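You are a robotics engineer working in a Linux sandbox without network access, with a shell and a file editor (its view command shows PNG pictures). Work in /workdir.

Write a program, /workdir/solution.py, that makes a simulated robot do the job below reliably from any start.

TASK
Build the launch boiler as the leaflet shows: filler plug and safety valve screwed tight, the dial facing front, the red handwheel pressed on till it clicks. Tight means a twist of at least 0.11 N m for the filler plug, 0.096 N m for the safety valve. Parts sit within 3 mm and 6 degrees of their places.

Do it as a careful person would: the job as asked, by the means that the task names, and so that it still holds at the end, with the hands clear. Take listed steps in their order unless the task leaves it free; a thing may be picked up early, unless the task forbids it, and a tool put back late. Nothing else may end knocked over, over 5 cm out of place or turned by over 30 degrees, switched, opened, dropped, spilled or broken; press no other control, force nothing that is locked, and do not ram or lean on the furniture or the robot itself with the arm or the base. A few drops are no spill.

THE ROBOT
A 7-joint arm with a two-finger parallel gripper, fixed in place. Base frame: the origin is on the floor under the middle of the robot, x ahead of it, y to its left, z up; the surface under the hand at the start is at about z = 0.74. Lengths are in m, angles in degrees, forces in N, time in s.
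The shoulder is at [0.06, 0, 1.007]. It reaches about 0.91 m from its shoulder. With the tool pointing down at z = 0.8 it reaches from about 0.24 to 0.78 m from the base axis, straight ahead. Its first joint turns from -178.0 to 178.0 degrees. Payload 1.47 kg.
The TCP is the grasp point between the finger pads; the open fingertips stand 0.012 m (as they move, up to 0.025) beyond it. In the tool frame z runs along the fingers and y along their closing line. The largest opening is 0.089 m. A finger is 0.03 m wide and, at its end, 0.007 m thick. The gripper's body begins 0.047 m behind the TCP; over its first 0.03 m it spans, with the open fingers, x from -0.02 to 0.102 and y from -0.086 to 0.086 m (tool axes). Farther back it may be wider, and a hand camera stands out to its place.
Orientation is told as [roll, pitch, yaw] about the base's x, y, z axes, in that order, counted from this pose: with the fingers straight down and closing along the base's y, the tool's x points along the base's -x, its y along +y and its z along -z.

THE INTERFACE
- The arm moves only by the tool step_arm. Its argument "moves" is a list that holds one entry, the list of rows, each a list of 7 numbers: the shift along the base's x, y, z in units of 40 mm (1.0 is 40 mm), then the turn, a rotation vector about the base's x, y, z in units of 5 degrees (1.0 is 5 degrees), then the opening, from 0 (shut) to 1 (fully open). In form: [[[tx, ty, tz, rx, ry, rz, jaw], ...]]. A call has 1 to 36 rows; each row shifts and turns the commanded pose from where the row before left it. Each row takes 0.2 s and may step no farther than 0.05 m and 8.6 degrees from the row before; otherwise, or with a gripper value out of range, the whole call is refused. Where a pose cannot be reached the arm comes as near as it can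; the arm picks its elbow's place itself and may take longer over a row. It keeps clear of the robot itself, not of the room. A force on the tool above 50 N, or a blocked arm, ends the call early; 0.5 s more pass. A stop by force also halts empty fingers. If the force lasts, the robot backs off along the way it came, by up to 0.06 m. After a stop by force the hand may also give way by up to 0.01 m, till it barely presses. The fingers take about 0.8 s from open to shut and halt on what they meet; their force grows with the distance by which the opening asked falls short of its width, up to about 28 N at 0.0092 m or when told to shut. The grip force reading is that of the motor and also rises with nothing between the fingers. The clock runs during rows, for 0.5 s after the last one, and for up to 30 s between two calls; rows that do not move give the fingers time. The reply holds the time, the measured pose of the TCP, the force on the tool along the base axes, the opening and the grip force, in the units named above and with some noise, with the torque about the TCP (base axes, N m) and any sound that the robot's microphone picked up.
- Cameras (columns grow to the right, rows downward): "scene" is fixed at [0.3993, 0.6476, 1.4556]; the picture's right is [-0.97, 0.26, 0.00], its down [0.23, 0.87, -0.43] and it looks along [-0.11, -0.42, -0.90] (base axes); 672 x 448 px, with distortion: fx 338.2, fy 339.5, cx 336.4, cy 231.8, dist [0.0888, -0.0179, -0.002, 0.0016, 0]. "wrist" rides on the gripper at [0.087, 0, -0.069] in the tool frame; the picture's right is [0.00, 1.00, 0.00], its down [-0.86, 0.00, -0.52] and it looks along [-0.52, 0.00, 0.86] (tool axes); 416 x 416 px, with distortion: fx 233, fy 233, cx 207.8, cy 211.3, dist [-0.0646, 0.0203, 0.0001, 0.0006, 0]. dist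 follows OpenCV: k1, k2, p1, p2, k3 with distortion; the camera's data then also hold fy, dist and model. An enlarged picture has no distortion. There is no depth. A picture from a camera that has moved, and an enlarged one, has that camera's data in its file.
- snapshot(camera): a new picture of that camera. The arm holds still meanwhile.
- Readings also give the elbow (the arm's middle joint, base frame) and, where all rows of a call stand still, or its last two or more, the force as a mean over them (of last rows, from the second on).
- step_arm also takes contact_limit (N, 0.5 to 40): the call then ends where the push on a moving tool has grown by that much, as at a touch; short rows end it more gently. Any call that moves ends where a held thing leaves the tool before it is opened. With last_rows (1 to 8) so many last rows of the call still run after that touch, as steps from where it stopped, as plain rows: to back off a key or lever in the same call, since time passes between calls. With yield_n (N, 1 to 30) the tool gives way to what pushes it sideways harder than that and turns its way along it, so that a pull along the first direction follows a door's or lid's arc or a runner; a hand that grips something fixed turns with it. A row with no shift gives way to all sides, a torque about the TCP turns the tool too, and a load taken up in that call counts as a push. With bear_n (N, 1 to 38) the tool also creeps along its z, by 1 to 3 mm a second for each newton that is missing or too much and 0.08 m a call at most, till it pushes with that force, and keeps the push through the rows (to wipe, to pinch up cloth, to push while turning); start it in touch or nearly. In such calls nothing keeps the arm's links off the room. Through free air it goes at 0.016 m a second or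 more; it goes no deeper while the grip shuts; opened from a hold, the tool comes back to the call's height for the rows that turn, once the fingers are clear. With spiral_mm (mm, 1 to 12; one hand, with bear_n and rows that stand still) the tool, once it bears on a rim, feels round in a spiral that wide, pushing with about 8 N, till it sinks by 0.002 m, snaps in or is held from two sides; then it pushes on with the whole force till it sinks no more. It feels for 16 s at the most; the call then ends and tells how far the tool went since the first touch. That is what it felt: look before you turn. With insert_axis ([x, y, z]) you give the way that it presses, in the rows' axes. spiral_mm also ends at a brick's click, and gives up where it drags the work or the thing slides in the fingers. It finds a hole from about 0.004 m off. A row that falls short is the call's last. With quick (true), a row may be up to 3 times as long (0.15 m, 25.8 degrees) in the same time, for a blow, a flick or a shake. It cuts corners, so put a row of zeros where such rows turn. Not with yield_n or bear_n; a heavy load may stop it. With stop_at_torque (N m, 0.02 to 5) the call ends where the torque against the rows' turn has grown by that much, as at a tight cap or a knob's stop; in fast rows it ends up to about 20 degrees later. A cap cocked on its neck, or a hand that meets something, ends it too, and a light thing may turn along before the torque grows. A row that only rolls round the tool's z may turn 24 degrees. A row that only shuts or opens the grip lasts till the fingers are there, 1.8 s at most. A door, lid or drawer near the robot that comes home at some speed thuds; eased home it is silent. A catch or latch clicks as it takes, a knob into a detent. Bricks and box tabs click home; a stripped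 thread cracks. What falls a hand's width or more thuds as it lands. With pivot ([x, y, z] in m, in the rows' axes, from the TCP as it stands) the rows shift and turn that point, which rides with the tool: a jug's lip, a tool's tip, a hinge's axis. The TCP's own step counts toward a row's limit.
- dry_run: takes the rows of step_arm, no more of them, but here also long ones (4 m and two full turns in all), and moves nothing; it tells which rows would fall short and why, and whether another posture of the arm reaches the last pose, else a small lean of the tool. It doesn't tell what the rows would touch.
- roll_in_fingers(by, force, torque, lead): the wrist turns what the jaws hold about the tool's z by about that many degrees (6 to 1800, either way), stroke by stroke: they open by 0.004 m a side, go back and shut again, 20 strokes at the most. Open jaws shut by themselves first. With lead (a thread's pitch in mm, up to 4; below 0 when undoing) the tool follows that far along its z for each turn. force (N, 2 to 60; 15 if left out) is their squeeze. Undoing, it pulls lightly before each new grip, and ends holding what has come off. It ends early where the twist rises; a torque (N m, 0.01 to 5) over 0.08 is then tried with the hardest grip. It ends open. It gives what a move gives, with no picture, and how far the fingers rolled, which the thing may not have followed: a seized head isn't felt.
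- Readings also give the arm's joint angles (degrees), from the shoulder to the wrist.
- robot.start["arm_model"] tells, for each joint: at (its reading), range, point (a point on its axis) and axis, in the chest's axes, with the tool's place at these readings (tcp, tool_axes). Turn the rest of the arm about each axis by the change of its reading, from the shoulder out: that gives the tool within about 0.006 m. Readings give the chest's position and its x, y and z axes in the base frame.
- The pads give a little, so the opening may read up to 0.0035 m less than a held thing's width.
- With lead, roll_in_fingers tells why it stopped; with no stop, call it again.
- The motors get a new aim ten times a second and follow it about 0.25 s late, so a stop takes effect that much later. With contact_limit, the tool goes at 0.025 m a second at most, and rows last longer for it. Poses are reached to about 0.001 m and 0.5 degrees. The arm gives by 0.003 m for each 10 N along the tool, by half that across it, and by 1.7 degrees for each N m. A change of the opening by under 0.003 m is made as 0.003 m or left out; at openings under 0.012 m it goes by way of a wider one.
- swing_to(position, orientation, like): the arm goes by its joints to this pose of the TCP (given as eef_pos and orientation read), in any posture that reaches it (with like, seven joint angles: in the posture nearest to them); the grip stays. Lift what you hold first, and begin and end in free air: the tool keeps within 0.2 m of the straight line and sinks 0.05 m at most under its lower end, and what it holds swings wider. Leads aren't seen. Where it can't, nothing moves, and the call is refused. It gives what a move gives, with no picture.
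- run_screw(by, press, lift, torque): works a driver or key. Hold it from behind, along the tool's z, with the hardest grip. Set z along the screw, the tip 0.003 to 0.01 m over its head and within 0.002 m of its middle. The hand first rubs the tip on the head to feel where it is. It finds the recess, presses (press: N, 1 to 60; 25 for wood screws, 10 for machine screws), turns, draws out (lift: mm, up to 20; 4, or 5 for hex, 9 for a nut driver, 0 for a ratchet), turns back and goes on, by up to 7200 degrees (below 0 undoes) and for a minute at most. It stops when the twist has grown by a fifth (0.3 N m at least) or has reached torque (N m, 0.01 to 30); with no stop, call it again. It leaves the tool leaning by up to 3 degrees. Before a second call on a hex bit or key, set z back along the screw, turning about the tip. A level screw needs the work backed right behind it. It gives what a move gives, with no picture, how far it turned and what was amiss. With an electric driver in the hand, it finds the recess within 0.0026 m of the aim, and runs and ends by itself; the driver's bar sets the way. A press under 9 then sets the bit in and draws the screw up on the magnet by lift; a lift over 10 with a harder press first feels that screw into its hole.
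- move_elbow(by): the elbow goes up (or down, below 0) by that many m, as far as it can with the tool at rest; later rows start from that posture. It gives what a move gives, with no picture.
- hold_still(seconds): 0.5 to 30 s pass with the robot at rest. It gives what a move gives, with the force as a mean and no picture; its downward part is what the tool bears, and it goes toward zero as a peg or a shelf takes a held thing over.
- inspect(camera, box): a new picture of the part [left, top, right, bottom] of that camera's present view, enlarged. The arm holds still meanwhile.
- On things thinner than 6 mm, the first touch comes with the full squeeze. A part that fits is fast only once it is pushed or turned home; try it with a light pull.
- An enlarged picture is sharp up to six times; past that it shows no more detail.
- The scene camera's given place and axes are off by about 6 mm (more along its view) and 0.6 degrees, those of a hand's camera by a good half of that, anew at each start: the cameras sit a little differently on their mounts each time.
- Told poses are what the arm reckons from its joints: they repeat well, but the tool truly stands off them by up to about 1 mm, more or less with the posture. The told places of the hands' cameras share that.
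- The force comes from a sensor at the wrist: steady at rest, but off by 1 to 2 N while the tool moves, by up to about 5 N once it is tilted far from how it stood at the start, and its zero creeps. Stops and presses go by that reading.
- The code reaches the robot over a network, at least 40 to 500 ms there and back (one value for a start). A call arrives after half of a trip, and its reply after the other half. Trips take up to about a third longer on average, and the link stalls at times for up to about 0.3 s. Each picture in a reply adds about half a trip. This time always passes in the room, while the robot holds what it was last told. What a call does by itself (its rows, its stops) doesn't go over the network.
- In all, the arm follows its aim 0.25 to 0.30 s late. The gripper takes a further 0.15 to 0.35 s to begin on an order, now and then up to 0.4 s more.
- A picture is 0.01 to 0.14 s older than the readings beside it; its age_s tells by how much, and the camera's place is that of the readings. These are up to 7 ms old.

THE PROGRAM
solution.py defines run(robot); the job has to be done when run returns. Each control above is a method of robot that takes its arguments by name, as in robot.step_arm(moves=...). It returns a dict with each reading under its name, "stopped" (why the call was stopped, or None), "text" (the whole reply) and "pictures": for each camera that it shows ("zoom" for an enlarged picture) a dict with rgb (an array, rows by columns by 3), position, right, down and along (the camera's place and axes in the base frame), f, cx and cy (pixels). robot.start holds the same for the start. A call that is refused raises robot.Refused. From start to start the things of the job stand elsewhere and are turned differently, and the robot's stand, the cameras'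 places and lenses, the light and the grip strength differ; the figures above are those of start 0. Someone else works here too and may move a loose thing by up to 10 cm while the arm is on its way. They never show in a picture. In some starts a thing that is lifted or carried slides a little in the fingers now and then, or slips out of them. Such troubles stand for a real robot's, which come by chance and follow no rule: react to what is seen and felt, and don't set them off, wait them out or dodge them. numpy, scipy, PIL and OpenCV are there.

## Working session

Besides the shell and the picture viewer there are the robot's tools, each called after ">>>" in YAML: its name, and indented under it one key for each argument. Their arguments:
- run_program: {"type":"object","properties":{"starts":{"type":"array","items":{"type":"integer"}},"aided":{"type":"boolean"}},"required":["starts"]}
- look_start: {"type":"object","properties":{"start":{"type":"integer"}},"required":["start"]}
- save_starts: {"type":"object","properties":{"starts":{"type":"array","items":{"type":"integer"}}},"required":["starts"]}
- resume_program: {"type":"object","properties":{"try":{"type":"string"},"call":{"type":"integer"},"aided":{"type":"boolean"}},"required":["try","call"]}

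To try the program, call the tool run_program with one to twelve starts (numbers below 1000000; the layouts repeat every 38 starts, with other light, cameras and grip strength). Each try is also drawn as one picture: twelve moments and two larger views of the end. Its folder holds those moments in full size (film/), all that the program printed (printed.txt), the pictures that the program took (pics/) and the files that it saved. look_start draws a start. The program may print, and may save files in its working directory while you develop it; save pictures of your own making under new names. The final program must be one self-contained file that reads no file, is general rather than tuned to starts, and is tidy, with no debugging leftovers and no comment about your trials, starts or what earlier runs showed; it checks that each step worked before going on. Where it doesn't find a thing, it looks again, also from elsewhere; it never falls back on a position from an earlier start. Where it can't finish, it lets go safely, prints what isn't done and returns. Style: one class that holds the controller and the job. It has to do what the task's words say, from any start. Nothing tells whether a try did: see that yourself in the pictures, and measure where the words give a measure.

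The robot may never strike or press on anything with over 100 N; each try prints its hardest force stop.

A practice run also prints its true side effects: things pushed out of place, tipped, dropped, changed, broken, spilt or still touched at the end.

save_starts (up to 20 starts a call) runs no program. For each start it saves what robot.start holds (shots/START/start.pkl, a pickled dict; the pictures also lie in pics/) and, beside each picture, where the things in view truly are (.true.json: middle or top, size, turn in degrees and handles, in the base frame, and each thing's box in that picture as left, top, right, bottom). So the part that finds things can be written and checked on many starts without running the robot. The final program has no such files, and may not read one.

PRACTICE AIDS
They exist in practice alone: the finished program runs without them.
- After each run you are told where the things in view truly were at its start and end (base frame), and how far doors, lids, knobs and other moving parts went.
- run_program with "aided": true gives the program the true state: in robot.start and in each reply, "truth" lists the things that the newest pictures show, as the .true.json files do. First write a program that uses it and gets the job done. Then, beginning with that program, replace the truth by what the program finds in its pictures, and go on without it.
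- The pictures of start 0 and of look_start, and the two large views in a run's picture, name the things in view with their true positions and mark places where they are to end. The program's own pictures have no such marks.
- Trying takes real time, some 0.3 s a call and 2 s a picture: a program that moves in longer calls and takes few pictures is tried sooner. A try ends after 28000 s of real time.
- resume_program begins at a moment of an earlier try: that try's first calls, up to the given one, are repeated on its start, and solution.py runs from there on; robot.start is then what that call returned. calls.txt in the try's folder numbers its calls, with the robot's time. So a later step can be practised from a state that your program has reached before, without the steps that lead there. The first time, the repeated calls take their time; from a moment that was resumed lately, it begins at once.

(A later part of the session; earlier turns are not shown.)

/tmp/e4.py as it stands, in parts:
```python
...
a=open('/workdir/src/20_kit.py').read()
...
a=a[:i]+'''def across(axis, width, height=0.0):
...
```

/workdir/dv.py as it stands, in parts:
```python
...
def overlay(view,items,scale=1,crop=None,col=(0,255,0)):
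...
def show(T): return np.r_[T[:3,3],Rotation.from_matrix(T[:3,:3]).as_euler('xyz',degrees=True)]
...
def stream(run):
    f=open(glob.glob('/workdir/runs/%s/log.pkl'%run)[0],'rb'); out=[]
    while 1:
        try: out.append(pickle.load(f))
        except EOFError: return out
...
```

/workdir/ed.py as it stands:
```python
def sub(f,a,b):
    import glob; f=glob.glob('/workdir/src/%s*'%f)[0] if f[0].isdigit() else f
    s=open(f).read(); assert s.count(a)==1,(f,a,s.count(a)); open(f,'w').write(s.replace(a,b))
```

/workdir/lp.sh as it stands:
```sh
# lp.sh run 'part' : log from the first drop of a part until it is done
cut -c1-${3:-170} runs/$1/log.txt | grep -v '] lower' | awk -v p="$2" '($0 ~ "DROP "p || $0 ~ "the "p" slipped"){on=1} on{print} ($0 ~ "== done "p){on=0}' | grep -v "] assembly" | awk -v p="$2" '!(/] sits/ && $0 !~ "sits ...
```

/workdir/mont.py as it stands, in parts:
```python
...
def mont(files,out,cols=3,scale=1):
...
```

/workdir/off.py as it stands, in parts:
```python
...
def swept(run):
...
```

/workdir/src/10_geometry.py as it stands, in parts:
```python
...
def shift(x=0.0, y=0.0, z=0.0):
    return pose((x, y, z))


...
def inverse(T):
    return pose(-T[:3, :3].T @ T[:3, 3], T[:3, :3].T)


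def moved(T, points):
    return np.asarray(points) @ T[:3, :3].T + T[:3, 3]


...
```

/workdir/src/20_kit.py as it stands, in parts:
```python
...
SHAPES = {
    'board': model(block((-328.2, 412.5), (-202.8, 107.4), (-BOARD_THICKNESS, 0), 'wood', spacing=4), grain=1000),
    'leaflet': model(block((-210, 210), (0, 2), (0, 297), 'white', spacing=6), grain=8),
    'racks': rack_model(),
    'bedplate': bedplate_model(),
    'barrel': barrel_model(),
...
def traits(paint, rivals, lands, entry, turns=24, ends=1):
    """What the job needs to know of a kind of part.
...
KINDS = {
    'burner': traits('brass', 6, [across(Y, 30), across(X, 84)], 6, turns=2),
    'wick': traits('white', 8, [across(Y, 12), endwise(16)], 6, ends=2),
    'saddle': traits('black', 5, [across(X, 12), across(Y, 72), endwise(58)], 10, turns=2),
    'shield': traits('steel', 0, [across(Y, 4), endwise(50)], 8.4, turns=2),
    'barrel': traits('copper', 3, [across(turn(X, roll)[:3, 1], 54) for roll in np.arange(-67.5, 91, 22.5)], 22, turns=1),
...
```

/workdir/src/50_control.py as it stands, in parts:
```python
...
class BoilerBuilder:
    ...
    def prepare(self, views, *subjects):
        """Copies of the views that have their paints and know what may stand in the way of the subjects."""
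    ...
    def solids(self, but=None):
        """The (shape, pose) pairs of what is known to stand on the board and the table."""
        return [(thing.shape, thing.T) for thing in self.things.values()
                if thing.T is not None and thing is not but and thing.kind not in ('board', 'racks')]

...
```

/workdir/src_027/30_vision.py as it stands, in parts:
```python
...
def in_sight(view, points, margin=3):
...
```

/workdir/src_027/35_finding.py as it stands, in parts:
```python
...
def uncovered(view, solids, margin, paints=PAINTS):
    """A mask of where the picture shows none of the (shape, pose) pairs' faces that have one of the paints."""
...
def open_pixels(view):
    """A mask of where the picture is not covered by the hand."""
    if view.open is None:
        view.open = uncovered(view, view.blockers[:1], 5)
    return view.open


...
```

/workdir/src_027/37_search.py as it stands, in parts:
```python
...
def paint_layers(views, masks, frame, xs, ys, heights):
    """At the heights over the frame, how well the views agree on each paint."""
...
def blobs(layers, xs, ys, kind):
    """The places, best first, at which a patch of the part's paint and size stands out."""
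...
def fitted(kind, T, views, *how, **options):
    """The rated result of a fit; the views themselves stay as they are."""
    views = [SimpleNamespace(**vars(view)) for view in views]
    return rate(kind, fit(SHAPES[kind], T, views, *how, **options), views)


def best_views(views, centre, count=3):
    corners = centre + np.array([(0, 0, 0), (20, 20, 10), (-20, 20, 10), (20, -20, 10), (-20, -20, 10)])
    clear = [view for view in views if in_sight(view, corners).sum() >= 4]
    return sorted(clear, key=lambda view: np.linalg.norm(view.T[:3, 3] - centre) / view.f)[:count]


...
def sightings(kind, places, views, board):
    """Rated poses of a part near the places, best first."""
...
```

```bash
cd /workdir && sed -n 1,150p src/37_search.py && cat > t75.py <<'E'
from off import *
ims=[]
for run,xy in (('028_start218',(-225.1,-151.7)),('028_start216',(-259,-79))):
    b,vs=swept(run); B=b.things['board'].T
    T=B@shift(*xy,0.5)
    vs=b.prepare(vs); own=best_views(vs,moved(T,(0,0,8)),4)
    print(len(own), [ (round(o.support,2),round(o.inside,2),round(o.outside,2),round(o.worth,1),o.count) for o in [fitted('wick',T,own[:3],(3,2,1.2,0.7))]])
    for v in (own*4)[:4]: ims.append(overlay(v,[],crop=(moved(T,(0,0,8)),45,350)))
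    xs,ys=np.arange(-440,500,2.),np.arange(-242,215,2.)
    layers=paint_layers(vs,[uncovered(v,b.solids(),3)&open_pixels(v) for v in vs],B,xs,ys,(-5,7,19))
    bl=blobs(layers,xs,ys,'wick'); print(np.array(bl)[:12].round())
    for o in sightings('wick',moved(B,bl[:8]),vs,B)[:5]: print(show(inverse(B)@o.T),round(o.support,2),round(o.inside,2),round(o.outside,2),round(o.worth,1))
mont(ims,'v/a.png',4)
E
python3 t75.py
```

```text
def sphere(count):
    k = np.arange(count) + 0.5
    z, a = 1 - 2 * k / count, k * np.pi * (3 - 5 ** 0.5)
    return np.c_[np.sqrt(1 - z * z) * np.cos(a), np.sqrt(1 - z * z) * np.sin(a), z]


SIGHTS = sphere(300)


@lru_cache(None)
def attitudes(kind):
    """The turns in which a loose part is looked for."""
    if not KINDS[kind].round:
        on_edges = [turn(axis, a)[:3, :3] @ up for axis, up in ((X, Z), (Y, Z), (Z, X)) for a in range(0, 360, 15)]
        ups = [*np.unique(np.round(on_edges, 6), axis=0), *(up for up in sphere(70) if min(abs(up)) > 0.16)]
        yaws = range(0, 360, 15) if kind == 'dial' else range(0, 360 if kind == 'barrel' else 180, 9)
        return np.array([(turn(Z, yaw) @ swing(up, Z))[:3, :3] for up in ups for yaw in yaws])
    level = [turn(Z, a)[:3, 0] for a in range(0, 360, 10)]
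    return np.array([swing(Z, axis)[:3, :3] for axis in (Z, -Z, *level, *sphere(170))])


@lru_cache(None)
def template(kind, sight):
    """Edge points, their tangents, skin points and their paints, as a part shows them from one side."""
    shape = SHAPES[kind]
    eye = shape.middle + 400 * SIGHTS[sight]
    points, tangents = visible_edges(shape, eye)
    facing = np.flatnonzero(shape.skin_normals @ SIGHTS[sight] > 0.35)
    facing = facing[np.linspace(0, len(facing) - 1, 120).astype(int)]
    facing = facing[~hidden(shape, eye, shape.skin[facing])]
    facing = facing[np.linspace(0, len(facing) - 1, 30).astype(int)]
    some = np.linspace(0, len(points) - 1, 70).astype(int)
    return (points[some] - shape.middle, tangents[some], shape.skin[facing] - shape.middle,
            np.array([PAINTS.index(paint) for paint in shape.skin_paints[facing]]))


def patch_about(view, centre, half=110, scale=0.8):
    """A cut-out that faces the centre: the strength of its edges in eight directions, and its paints."""
    sight = unit(view.T[:3, 3] - centre)
    right = unit(np.cross(sight, view.T[:3, 1]))
    axes = np.array([right, np.cross(right, sight)])
    steps = np.arange(-half, half + 1) * scale
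    pixels = project(view, centre + np.stack(np.meshgrid(steps, steps), -1) @ axes)
    tones, seen = sample(view.tones, pixels), sample(open_pixels(view), pixels)
    gx, gy = (cv2.Sobel(tones, -1, *order, scale=0.25) for order in ((1, 0), (0, 1)))
    a, b = (gx * gx - gy * gy).sum(2), 2 * (gx * gy).sum(2)
    strength = np.hypot(a, b) ** 0.5
    merit = seen * strength ** 2 / (strength ** 2 + 0.1 ** 2) * (strength > 0.6 * cv2.dilate(strength, np.ones((3, 3))))
    normal = np.arctan2(b, a)
    edges = [merit * np.maximum(0, -np.cos(normal - k * np.pi / 4)) ** 2 for k in range(8)]
    return SimpleNamespace(sight=sight, axes=axes / scale, half=half, scale=scale, edges=np.array(edges, np.float32),
                           paints=sample(view.paints, pixels).transpose(2, 0, 1) * seen)


def search(kind, centre, lifts, patches, count):
    """The best few poses of a part near the centre, with its lowest point at one of the given heights."""
    shape, turns = SHAPES[kind], attitudes(kind)
    step = max(1.6, shape.reach / 11)
    grid = np.arange(-6, 7) * step
    shifts = np.array([(x, y, z - centre[2]) for x in grid for y in grid for z in lifts if np.hypot(x, y) < 6.3 * step])
    stand = -((shape.cloud[::3] - shape.middle) @ turns[:, 2].T).min(0)
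    total, weights = 0, np.float32([1 / 70] * 70 + [0.5 / 30] * 30)
    for patch in patches:
        size, blur = 2 * patch.half + 1, 2 * round(0.4 * step / patch.scale) + 1
        maps = np.array([cv2.blur(cv2.dilate(e, np.ones((blur, blur))), (blur, blur)) for e in patch.edges] + list(patch.paints))
        seen = [template(kind, sight) for sight in ((patch.sight @ turns) @ SIGHTS.T).argmax(1)]
        points, tangents, skin, paints = (np.array(one) for one in zip(*seen))
        flat = np.einsum('ij,njk->nki', patch.axes, turns)
        along = tangents @ flat
        layers = np.c_[np.rint(np.arctan2(along[..., 1], along[..., 0]) * 8 / np.pi).astype(int) % 8, 8 + paints]
        pixels = np.concatenate([points, skin], 1) @ flat + stand[:, None, None] * patch.axes[:, 2] + patch.half
        index = layers * size * size + np.rint(pixels).astype(int) @ (1, size)
        offsets = np.rint(shifts @ patch.axes.T).astype(int) @ (1, size)
        maps = packed(maps)
        total = total + np.array([weights @ maps.take(row[:, None] + offsets, mode='clip') for row in index])
    found, best = [], total.max(1)
    for _ in range(count):
        n = best.argmax()
        middle = centre + shifts[total[n].argmax()] + Z * stand[n]
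        found.append((best[n] / 255 / len(patches), pose(middle, turns[n]) @ pose(-shape.middle)))
        alike = turns[:, :, 2] @ turns[n][:, 2] > 0.88
        if not KINDS[kind].round:
            alike &= turns[:, :, 0] @ turns[n][:, 0] > 0.88
        best[alike] = 0
    return found


def wood_tone(views, board):
    """The board's colour, against which all other colours are judged."""
    spots = moved(board, [(x, y, 0) for x in range(-320, 410, 8) for y in range(-195, 105, 8)])
    tones = np.vstack([sample(view.tones, project(view, spots[in_sight(view, spots)])[None])[0] for view in views])
    return np.median(tones[tones[:, 0] > np.median(tones[:, 0]) - 0.15], axis=0)


def paint_maps(view, wood):
    """How much each pixel looks like each of the PAINTS."""
    light, red, yellow = tints(view, wood)
    not_green, scarlet = expit((red + 0.32) / 0.03), expit((red - 2 * yellow - 0.8) / 0.1)
    return np.dstack([packed(expit((yellow - 0.15) / 0.04) * expit((yellow + 0.15 - red) / 0.05)),
                      packed(expit((red - 0.25) / 0.05) * expit((red - yellow - 0.08) / 0.05) * (1 - scarlet)),
                      packed(expit((-0.68 - light) / 0.08) * expit((0.02 - yellow) / 0.04) * not_green),
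                      packed(expit((-0.13 - yellow) / 0.035) * expit((light + 0.12) / 0.08) * not_green),
                      packed(scarlet), packed(np.full_like(light, 0.6))])


def paint_layers(views, masks, frame, xs, ys, heights):
    """At the heights over the frame, how well the views agree on each paint."""
    layers = {}
    for height in heights:
        total, count = 0, 0
        for view, mask in zip(views, masks):
            shares, seen = top_view(view, frame @ shift(z=height), xs, ys, view.paints, mask)
            eye = moved(inverse(frame), view.T[:3, 3])
            weight = np.float32(seen * view.f ** 2 / ((xs - eye[0]) ** 2 + (ys[:, None] - eye[1]) ** 2 + eye[2] ** 2))[..., None]
            total, count = total + weight * np.log(shares + 0.08), count + weight
        layers[height] = np.exp((total - 0.75) / (count + 0.3)) - 0.08
    return layers


def blobs(layers, xs, ys, kind):
    """The places, best first, at which a patch of the part's paint and size stands out."""
    size = max(3.5, SHAPES[kind].reach / 4) / (xs[1] - xs[0])
    planes = [layer[..., PAINTS.index(KINDS[kind].paint)] for layer in layers.values()]
    peaks = np.array([cv2.GaussianBlur(p, (0, 0), size) - 0.8 * cv2.GaussianBlur(p, (0, 0), 2 * size + 7) for p in planes])
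    best = peaks.max(0)
    rows, columns = np.nonzero((best > 0.02) & (best >= cv2.dilate(best, np.ones((9, 9)))))
    return np.c_[xs[columns], ys[rows], np.array(list(layers))[peaks.argmax(0)[rows, columns]]][np.argsort(-best[rows, columns])]


def perches(kind, views, board, solids):
    """Places on top of what is built at which a patch of the part's paint shows that doesn't belong there."""
    paint, (xs, ys) = KINDS[kind].paint, (np.arange(-130, 210, 2.0), np.arange(-76, 77, 2.0))
    masks = [uncovered(view, solids, 3, [paint]) & open_pixels(view) for view in views]
    cloud = moved(inverse(board), np.vstack([moved(T, shape.cloud) for shape, T in solids]))
    tree, grid, layers = cKDTree(cloud), np.stack(np.meshgrid(xs, ys), -1), {}
    for height, layer in paint_layers(views, masks, board, xs, ys, range(28, 200, 9)).items():
        near = tree.query(np.dstack([grid, 0 * grid[..., 0] + height]), distance_upper_bound=min(30, SHAPES[kind].reach + 8))[0]
        layers[height] = layer * np.isfinite(near)[..., None]
    return blobs(layers, xs, ys, kind)


def paint_match(shape, T, view):
    """How well the model's paints agree with the picture, and how much of them lies just outside its outline."""
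    eye = moved(inverse(T), view.T[:3, 3])
    front = np.flatnonzero(np.einsum('ij,ij->i', shape.normals, shape.faces[:, 0] - eye) < 0)
    front = front[np.argsort(-np.linalg.norm(shape.faces[front].mean(1) - eye, axis=1))]
    scale = np.linalg.norm(eye - shape.middle) / view.f / 0.5
    corners = project(view, moved(T, shape.faces[front])) * scale
3 [(np.float32(0.66), np.float32(0.61), np.float32(0.1), np.float32(14.7), 199)]
[[ -94. -186.   19.]
 [-254. -188.   -5.]
 [-428. -242.    7.]
 [-312. -242.   19.]
 [-378. -242.    7.]
 [-402. -242.    7.]
 [ -90. -156.    7.]
 [-224. -152.   19.]
 [-156. -140.   -5.]
 [ 206. -120.   -5.]
 [  20. -240.   19.]
 [  66. -242.    7.]]
[ -91.5  -153.09   16.06 -179.96   -0.41   40.16] 0.73 0.6 0.01 19.6
[-225.72 -151.9    -0.12    1.09    0.75   44.83] 0.68 0.61 0.1 15.6
[-225.37 -151.97   15.88 -178.91    0.61   39.99] 0.66 0.61 0.1 14.5
[ -89.08 -153.94   -0.04   -8.68   -4.69   45.36] 0.56 0.62 0.01 12.0
[ -89.8  -158.03    0.96  -19.3     9.32   44.08] 0.56 0.71 0.02 11.0Traceback (most recent call last):
  File "/workdir/t75.py", line 7, in <module>
    print(len(own), [ (round(o.support,2),round(o.inside,2),round(o.outside,2),round(o.worth,1),o.count) for o in [fitted('wick',T,own[:3],(3,2,1.2,0.7))]])
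                                                                                                                   ~~~~~~^^^^^^^^^^^^^^^^^^^^^^^^^^^^^^^^
  File "/workdir/src/37_search.py", line 193, in fitted
    return rate(kind, fit(SHAPES[kind], T, views, *how, **options), views)
  File "/workdir/src/37_search.py", line 181, in rate
    worth = max(support - 0.3, support / 30) * count / len(views) * (inside - outside + 0.1)
            ~~~~~~~~~~~~~~~~~~~~~~~~~~~~~~~~~~~~~~~~~^~~~~~~~~~~~
ZeroDivisionError: float division by zero
```

View /workdir/v/a.png

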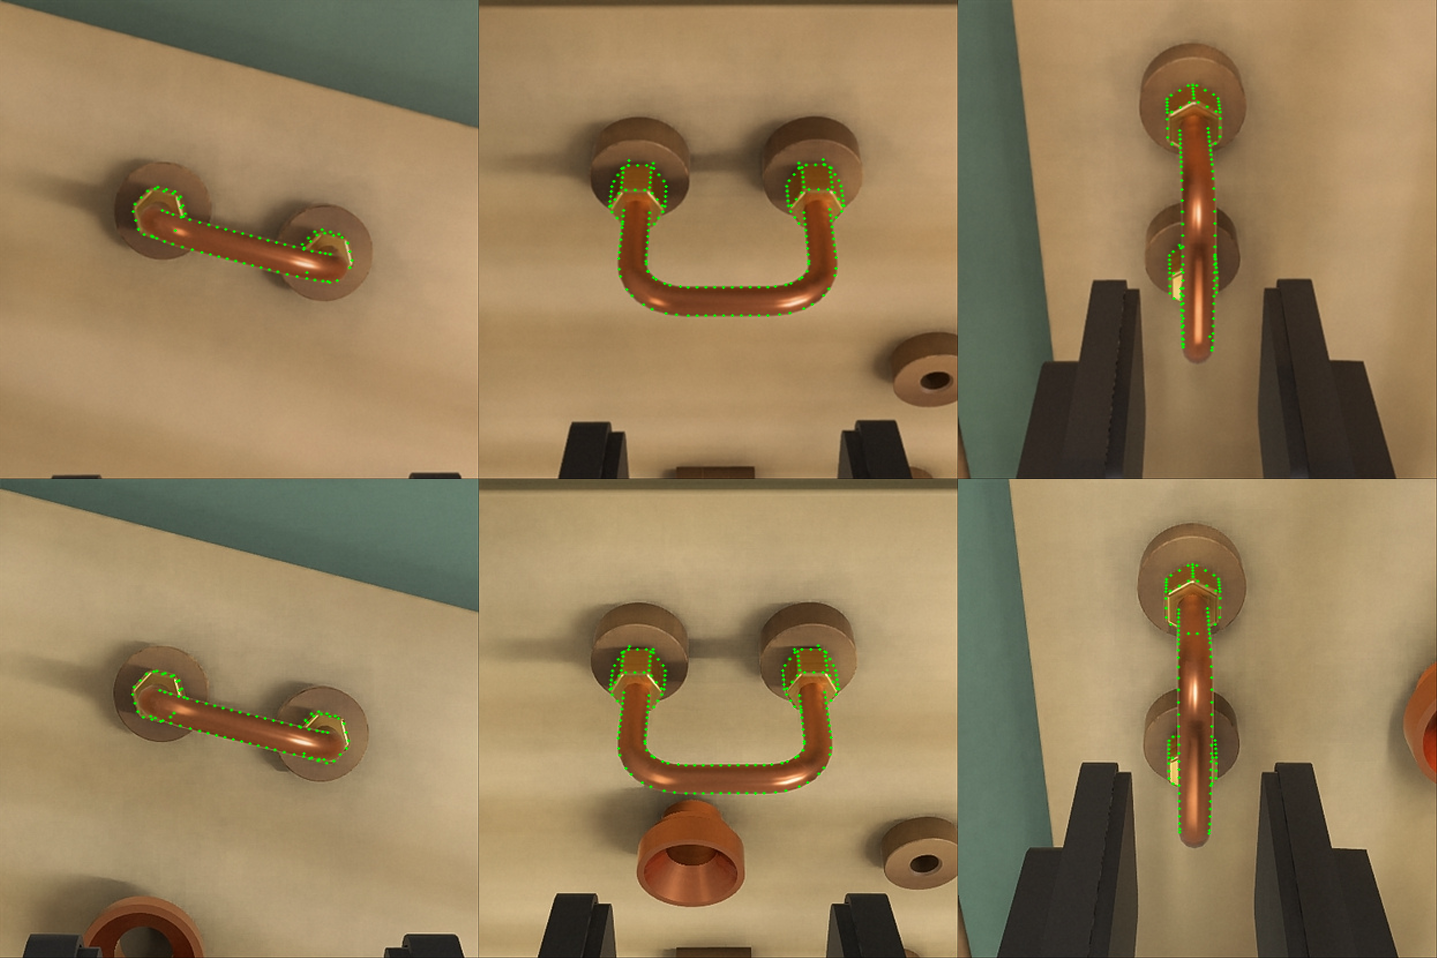

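```bash
cd /workdir && cat > e_now.py <<'E'
from ed import sub
sub('37','''    corners = centre + np.array([(0, 0, 0), (20, 20, 10), (-20, 20, 10), (20, -20, 10), (-20, -20, 10)])
    clear = [view for view in views if in_sight(view, corners).sum() >= 4]
    return''','''    """The nearest views that show a place with what is round it, or at least the place itself."""
    corners = centre + np.array([(0, 0, 0), (20, 20, 10), (-20, 20, 10), (20, -20, 10), (-20, -20, 10)])
    clear = [view for view in views if in_sight(view, corners).sum() >= 4]
    if len(clear) < 2:
        clear = [view for view in views if in_sight(view, centre + (corners - centre) / 3).sum() >= 3]
    return''')
sub('20',"'wick': traits('white', 8,","'wick': traits('white', 14,")
sub('37',"blobs(layers, xs, ys, kind)[:KINDS[kind].rivals]","blobs(layers, xs, ys, kind)[:KINDS[kind].rivals + 6 * perched]")
E
python3 e_now.py; python3 t75.py; cat t62.py
```

```text
3 [(np.float32(0.66), np.float32(0.61), np.float32(0.1), np.float32(14.7), 199)]
[[ -94. -186.   19.]
 [-254. -188.   -5.]
 [-428. -242.    7.]
 [-312. -242.   19.]
 [-378. -242.    7.]
 [-402. -242.    7.]
 [ -90. -156.    7.]
 [-224. -152.   19.]
 [-156. -140.   -5.]
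 [ 206. -120.   -5.]
 [  20. -240.   19.]
 [  66. -242.    7.]]
[ -91.5  -153.09   16.06 -179.96   -0.41   40.16] 0.73 0.6 0.01 19.6
[-225.72 -151.9    -0.12    1.09    0.75   44.83] 0.68 0.61 0.1 15.6
[-225.37 -151.97   15.88 -178.91    0.61   39.99] 0.66 0.61 0.1 14.5
[ -89.08 -153.94   -0.04   -8.68   -4.69   45.36] 0.56 0.62 0.01 12.0
[ -89.8  -158.03    0.96  -19.3     9.32   44.08] 0.56 0.71 0.02 11.0
3 [(np.float32(0.72), np.float32(0.51), np.float32(0.05), np.float32(15.7), 201)]
[[-170. -134.    7.]
 [-174. -182.   19.]
 [-350. -242.   19.]
 [-404. -242.   19.]
 [-258.  -78.   19.]
 [-302. -172.   19.]
 [-214. -178.   19.]
 [-318. -176.    7.]
 [-266. -180.    7.]
 [-214. -136.    7.]
 [-170.  -90.   -5.]
 [ 498. -242.    7.]]
[-171.2  -132.89   16.32 -179.95    0.02 -135.  ] 0.66 0.73 0.05 18.5
[-171.18 -132.9     0.3    -0.03   -0.01   45.01] 0.66 0.73 0.05 18.3
[-259.44  -78.28    0.17    2.34   -0.54   44.75] 0.73 0.51 0.05 16.0
[-259.11  -78.81   16.14 -178.1    -0.4    40.21] 0.72 0.51 0.05 15.7
[-170.95 -132.43   16.9   178.49  -16.42 -104.02] 0.52 0.81 0.07 9.7
from off import *
import time,io,contextlib
for run in sys.argv[1:]:
    b,vs=swept(run); b.say=lambda *a:None; t=time.time()
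    found=b.find_missing(vs,(-440,500),(-242,215))
    S=stream(run); k=next(k for k in S if 'picture' in k and k['tag'] not in('cal','sweep'))
    bad=[]
    for name,_,_ in STEPS:
        if name in RACKED: continue
        T=b.things[name].T; kind=name.rstrip(' 12'); m=SHAPES[kind].middle
        if T is None: bad.append(name+' missing'); continue
        d=min(np.linalg.norm(moved(T,m)-moved(U,m)) for n,U in k['things'].items() if U is not None and n.rstrip(' 12')==kind)
        if d>3: bad.append('%s %.0f'%(name,d))
    print(run,'%.0fs'%(time.time()-t),bad,flush=True)
```

View /workdir/v/a.png

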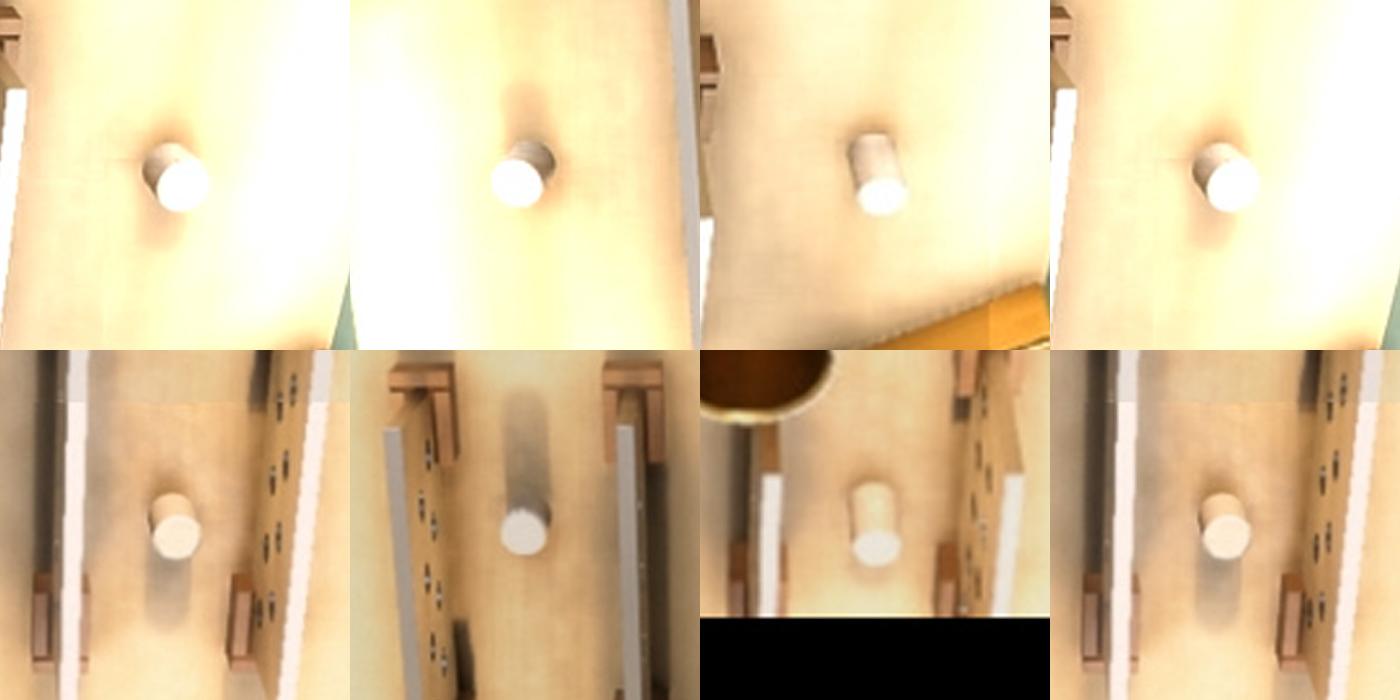

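```bash
cd /workdir && (python3 t62.py 028_start216 028_start217 028_start218 028_start219 028_start220 028_start221 028_start222 028_start223 028_start224 > t62a.txt 2>&1 &) ; cat t27.py | head -40; timeout 500 python3 t27.py 0 24 bend 2>&1 | cut -c1-160; cat t62a.txt; grep -B6 -A4 'no place to look' runs/028_start224/log.txt | cut -c1-160;  sh lp.sh 028_start227 bend 170 | head -40
```

```text
from off import *
from scipy.spatial import ConvexHull
def rest_down(kind,rng):
    sh=SHAPES[kind]; P=sh.cloud[ConvexHull(sh.cloud).vertices]; c=sh.skin.mean(0)
    if kind=='valve': c=np.array([0,0,17.])
    d=unit(rng.normal(size=3)); h=lambda d: ((P-c)@d.T).max(0)
    for s in [0.12]*40+[0.04]*40+[0.01]*40+[0.003]*30:
        e=unit(d+s*rng.normal(size=(24,3))); k=h(e).argmin()
        if h(e)[k]<h(d): d=e[k]
    return d
def scatter(b,p,rng,d=None):
    B=b.things['board'].T; a=p.T[:3,3]; g=b.seat(p)[:3,3]; cloud=b.obstacles(p); tree=cKDTree(cloud)
    d=rest_down(p.kind,rng) if d is None else d
    for _ in range(20000):
        spot=a+(g-a)*rng.uniform(0,1)**1.5+rng.normal(size=3)*(45+_/50)
        R=turn(Z,rng.uniform(0,360))@swing(d,-Z); spot[2]=B[2,3]
        T=b.resting(p,spot,R); q=moved(inverse(B),moved(T,p.shape.cloud))
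        inside=lambda sh:((q[:,:2]>sh.low[:2])&(q[:,:2]<sh.high[:2])).all(1)
        on=inside(SHAPES['board']).mean(); bed=inside(SHAPES['bedplate']).mean()
        if q[:,1].min()<-240 or q[:,1].max()>190: continue
        if on==0: T=shift(z=-12)@T
        elif on<0.8: continue
        if bed>0.8: T=shift(z=12)@T
        elif bed>0: continue
        q=moved(T,p.shape.cloud); q=q[q[:,2]>q[:,2].min()+2]
        if (np.linalg.norm(cloud[cloud[:,2]>q[:,2].max(),:2]-q.mean(0)[:2],axis=1)<4).any(): continue
        if tree.query(q)[0].min()>1.8 : return T,d
def run_plans(b,p):
    o=''
    try:
        for _ in range(6):
            plan=b.plan(p)
            if plan is None:
                a,e=b.plan_push(p); d=(e-a)[:3,3]; o+=' PUSH%.0f/lean%.0f'%(np.linalg.norm(d),angle_between(a[:3,2],-Z)); b.pushes=getattr(b,'pushes',[])+[(a,e)]
                p.T=pose(d-2.5*unit(d))@p.T; q=moved(inverse(b.things['board'].T),moved(p.T,p.shape.cloud))
                if (abs(q[:,1]).mean()>56 or q[:,0].mean()>187) and q[:,2].min()>10: p.T=shift(z=-12)@p.T
                continue
            o+=' %s%.1f/%.0f/w%.0f'%('' if plan.spin is not None else 'via ',plan.cost,plan.pitch,plan.width)
            p.T=plan.goal
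            if plan.spin is not None and b.is_placed(p): return o
028_start216 45s ['wick 2 104', 'dial 6']
028_start217 50s []
028_start218 56s ['wick 2 134', 'dial 6']
028_start219 53s []
028_start220 50s ['dial 4']
028_start221 54s []
028_start222 50s []
028_start223 57s []
028_start224 63s ['burner missing']
[84 82s p25] found valve (247.0 -46.1 6.0 | 85.6 -54.3 36.4) s0.52 i0.80 o0.03
[84 82s p25] found wick (-308.2 89.2 1.0 | 0.6 -88.4 45.2) s0.68 i0.60 o0.02
[84 82s p25] found wick (-118.4 -89.7 16.7 | 179.2 80.7 -134.9) s0.63 i0.72 o0.03
[84 82s p25] found wheel (350.4 -6.6 2.6 | 6.9 95.6 41.7) s0.47 i0.82 o0.01
[84 82s p25] found burner (-374.0 67.0 9.9 | 169.3 140.1 -92.8) s0.42 i0.95 o0.47
[91 127s p28] located burner (-383.6 78.0 23.6 | 150.1 -107.9 -107.3) s0.36 i0.96 o0.66 moved 18.4
no place to look from
[104 165s p32] located valve (245.7 -45.9 7.4 | 89.7 -52.9 37.1) s0.75 i0.85 o0.05 moved 0.9
[113 194s p35] located wheel (350.0 -5.7 1.4 | 0.4 46.9 46.2) s0.87 i0.82 o0.03 moved 1.3
[122 217s p38] located separator (-283.0 44.3 -0.6 | 0.0 -105.3 45.2) s0.81 i0.88 o0.03 moved 0.6
[125 233s p38] off by [-0.21 -1.32  0.94 -0.   -0.   -0.  ]
```

```bash
cd /workdir && grep -E 'burner' runs/028_start224/log.txt | cut -c1-160 | head; cat > t76.py <<'E'
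from off import *
b,vs=swept('028_start224'); B=b.things['board'].T
S=stream('028_start224'); k=[k for k in S if 'picture' in k and k['tag']=='burner' and k['held'] is None and k['things'].get('burner') is not None]
T=k[2]['things']['burner']; print(show(inverse(B)@T))
vs=b.prepare(vs); m=moved(T,SHAPES['burner'].middle); own=best_views(vs,m,4)
print(len(own), [ (round(o.support,2),round(o.inside,2),round(o.outside,2),round(o.worth,1),o.count) for o in [fitted('burner',T,own[:3],(3,2,1.2,0.7))]])
ims=[overlay(v,[(SHAPES['burner'],T)],crop=(m,90,450)) for v in own[:3]]
xs,ys=np.arange(-440,500,2.),np.arange(-242,215,2.)
layers=paint_layers(vs,[uncovered(v,b.solids(),3)&open_pixels(v) for v in vs],B,xs,ys,(-5,7,19))
bl=blobs(layers,xs,ys,'burner'); print(np.array(bl)[:12].round())
for o in sightings('burner',moved(B,bl[:6]),vs,B)[:5]: print(show(inverse(B)@o.T),round(o.support,2),round(o.inside,2),round(o.outside,2),round(o.worth,1))
mont(ims,'v/a.png',3)
E
python3 t76.py; tail -12 t27.py; sh lp.sh 028_start227 bend 170 | head -40;  grep -n -B8 -A12 'bend does not' runs/028_start227/log.txt | cut -c1-200
```

```text
[84 82s p25] found burner (-374.0 67.0 9.9 | 169.3 140.1 -92.8) s0.42 i0.95 o0.47
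[91 127s p28] located burner (-383.6 78.0 23.6 | 150.1 -107.9 -107.3) s0.36 i0.96 o0.66 moved 18.4
[202 298s p53] found burner (-350.8 -107.4 -11.7 | 3.4 -179.1 94.1) s0.63 i0.63 o0.00
[210 341s p56] located burner (-351.6 -107.8 -12.0 | 0.3 160.9 94.0) s0.81 i0.86 o0.00 moved 0.5
[210 341s p56] plan burner final cost 1.6 pitch 0 w84 open 89/89 tip [-0.   3.  11.5] lean 0 0
the burner slipped out of the fingers
[244 412s p60] found burner (-358.3 -97.1 -10.9 | 4.1 154.9 75.0) s0.59 i0.75 o0.00
[251 433s p63] located burner (-358.7 -96.8 -11.6 | 1.8 150.1 75.1) s0.85 i0.88 o0.00 moved 0.7
[251 433s p63] plan burner final cost 1.7 pitch -8 w30 open 43/43 tip [ 0.1  0.  11. ] lean 7 7
the burner slipped out of the fingers
[-350.76 -107.39  -11.7    -3.41    0.19   94.1 ]
2 [(np.float32(0.55), np.float32(0.25), np.float32(0.0), np.float32(38.5), 895)]
[[-284.   46.    7.]
 [ 458.   24.   -5.]
 [-382.   50.   -5.]
 [-376.  182.   19.]
 [ 238.  -22.   19.]
 [-440.   58.   19.]
 [ 258.  -60.    7.]
 [ 298.  -20.   19.]
 [-340. -132.   -5.]
 [ -52. -242.   -5.]
 [-338.  -92.   -5.]
 [ 302. -112.   19.]]
[-275.62   45.2    29.65  -33.26   88.43  153.94] 0.42 0.89 0.13 16.5
[-374.33   67.3     9.65  171.76    5.46  -92.  ] 0.37 0.96 0.47 9.0
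[-431.47   75.13   31.16  143.6    26.61  122.71] 0.4 0.98 0.88 4.8
[-376.59  156.91    8.81  177.6     1.51  -92.51] 0.33 0.98 0.66 2.8
[-374.12   67.      8.58 -165.55   -7.19   87.09] 0.32 0.96 0.47 2.6
  s=int(sys.argv[1]); N=int(sys.argv[2]); only=sys.argv[3:]
  b=builder(s); rng=np.random.default_rng(s)
  for name,host,seat in STEPS:
    p=b.things[name]; T0=p.T; out=[]
    if (not only or p.kind in only) and name[-1]!='2':
      for i in range(N):
        p.T=T0; p.T,d=scatter(b,p,rng); t=time.time(); w=moved(inverse(b.things['board'].T),moved(p.T,p.shape.middle)); Tk=p.T
        o=run_plans(b,p)
        if 'FAIL' in o: pickle.dump((s,name,Tk),open('fails.pkl','ab'))
        out.append('d%s'%str(d.round(1)).replace(' ','').replace('0.','.')+('@%.0f,%.0f,%.0f'%tuple(w) if 'FAIL' in o else '')+o+(' (%.0fs)'%(time.time()-t) if time.time()-t>15 else ''))
      print(s,name,':',' | '.join(out),flush=True)
    p.T=b.things[host].T@seat; p.host=host
214-[968 1805s p164] lower -0.0,-0.2,20.8:0.0,0.0,0.0 0.1,-0.2,18.0:0.0,-0.1,-0.1 0.1,-0.2,15.1:0.3,-0.1,-0.1 1.0,0.4,12.3:-0.1,0.0,0.0 -0.6,0.1,9.8:0.2,0.0,-0.1 -0.0,-0.0,7.7:0.0,-0.3,-0.2 0.1,0.1,5.
215-[968 1805s p164] seated (-1.4 0.8 3.5 | 0.8 -0.0 0.1) [-0.9  1.2  6.4]
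216-[976 1814s p165] assembly [-0.1 -0.7 -0.5] yaw -0.02 bedplate [ 0.  0. -0.] s0.61 n318 barrel [-0. -0. -0.] s0.63 n431
217-[977 1814s p166] sits bend s0.40 n189 best 0.40 (-0.1 -0.1 0.1 | 0.6 -1.0 1.5)
218-[982 1829s p167] assembly [0.3 0.8 0.7] yaw -0.02 bedplate [-0. -0. -0.] s0.51 n152 barrel [0.4 0.  0. ] s0.70 n296
219-[983 1829s p168] sits bend s0.40 n182 best 0.40 (-0.1 0.1 -0.9 | -0.1 -0.8 -0.8)
220-[988 1843s p169] assembly [-0.  -0.7 -0.8] yaw -0.04 bedplate [ 0. -0. -0.] s0.61 n320 barrel [-0.4 -0.  -0. ] s0.60 n430
221-[989 1843s p170] sits bend s0.37 n189 best 0.39 (-0.0 2.3 1.4 | 7.0 -0.3 -0.1)
222:the bend does not sit in its place
223-[998 1857s p173] located bend (148.7 0.8 82.7 | 0.5 -73.6 -177.5) s0.85 i0.77 o0.00 moved 12.8
224-[998 1857s p173] plan bend final cost 0.9 pitch 8 w6 open 19/19 tip [-3.6  0.  20.6] lean 7 8
225-[1003 1874s p174] hover (148.4 0.6 83.5 | 0.8 -108.2 -177.7) s0.76 last 0.63
226-[1009 1885s p174] grip w5.6 of 6.0 24.7 [-0.4 -0.1 -0.3] [-0.2  0.3]
227-[1014 1890s p175] pitch? s0.71 vs 0.63 (-0.1 -0.1 -1.1 | -0.1 -1.2 -0.0)
228-[1014 1890s p175] in hand s0.63 (0.0 -0.4 0.1 | -0.2 0.0 0.3)
229-[1015 1890s p176] assembly [-0.1  0.5  0.5] yaw 0.02 bedplate [ 0. -0. -0.] s0.80 n255 barrel [ 0.2  0.1 -0. ] s0.53 n111 separator top [-0.1 -0.   0. ] s0.75 n478
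230-[1027 1908s p176] lower -0.3,-0.0,20.5:0.0,0.0,0.0 0.4,0.4,17.8:0.0,0.3,0.0 -0.2,-0.4,14.6:-0.1,0.3,-0.1 0.3,0.4,12.2:0.0,0.3,0.2 -0.0,-0.2,9.9:-0.1,0.3,-0.1 0.3,-0.1,7.7:-0.1,0.1,0.2 -0.1,0.7,5.5
231-[1027 1908s p176] seated (0.1 -0.6 -0.7 | 0.2 0.1 0.1) [-1.   0.3  2.9]
232-[1036 1919s p177] assembly [-0.1 -0.  -0.3] yaw -0.01 bedplate [-0. -0.  0.] s0.61 n308 barrel [ 0.1 -0.  -0. ] s0.65 n427
233-[1037 1919s p178] sits bend s0.72 n187 best 0.72 (-0.1 -0.1 -0.4 | 0.9 0.2 -1.0)
234-[1037 1919s p178] == done bend cpu 220 rss 319
```

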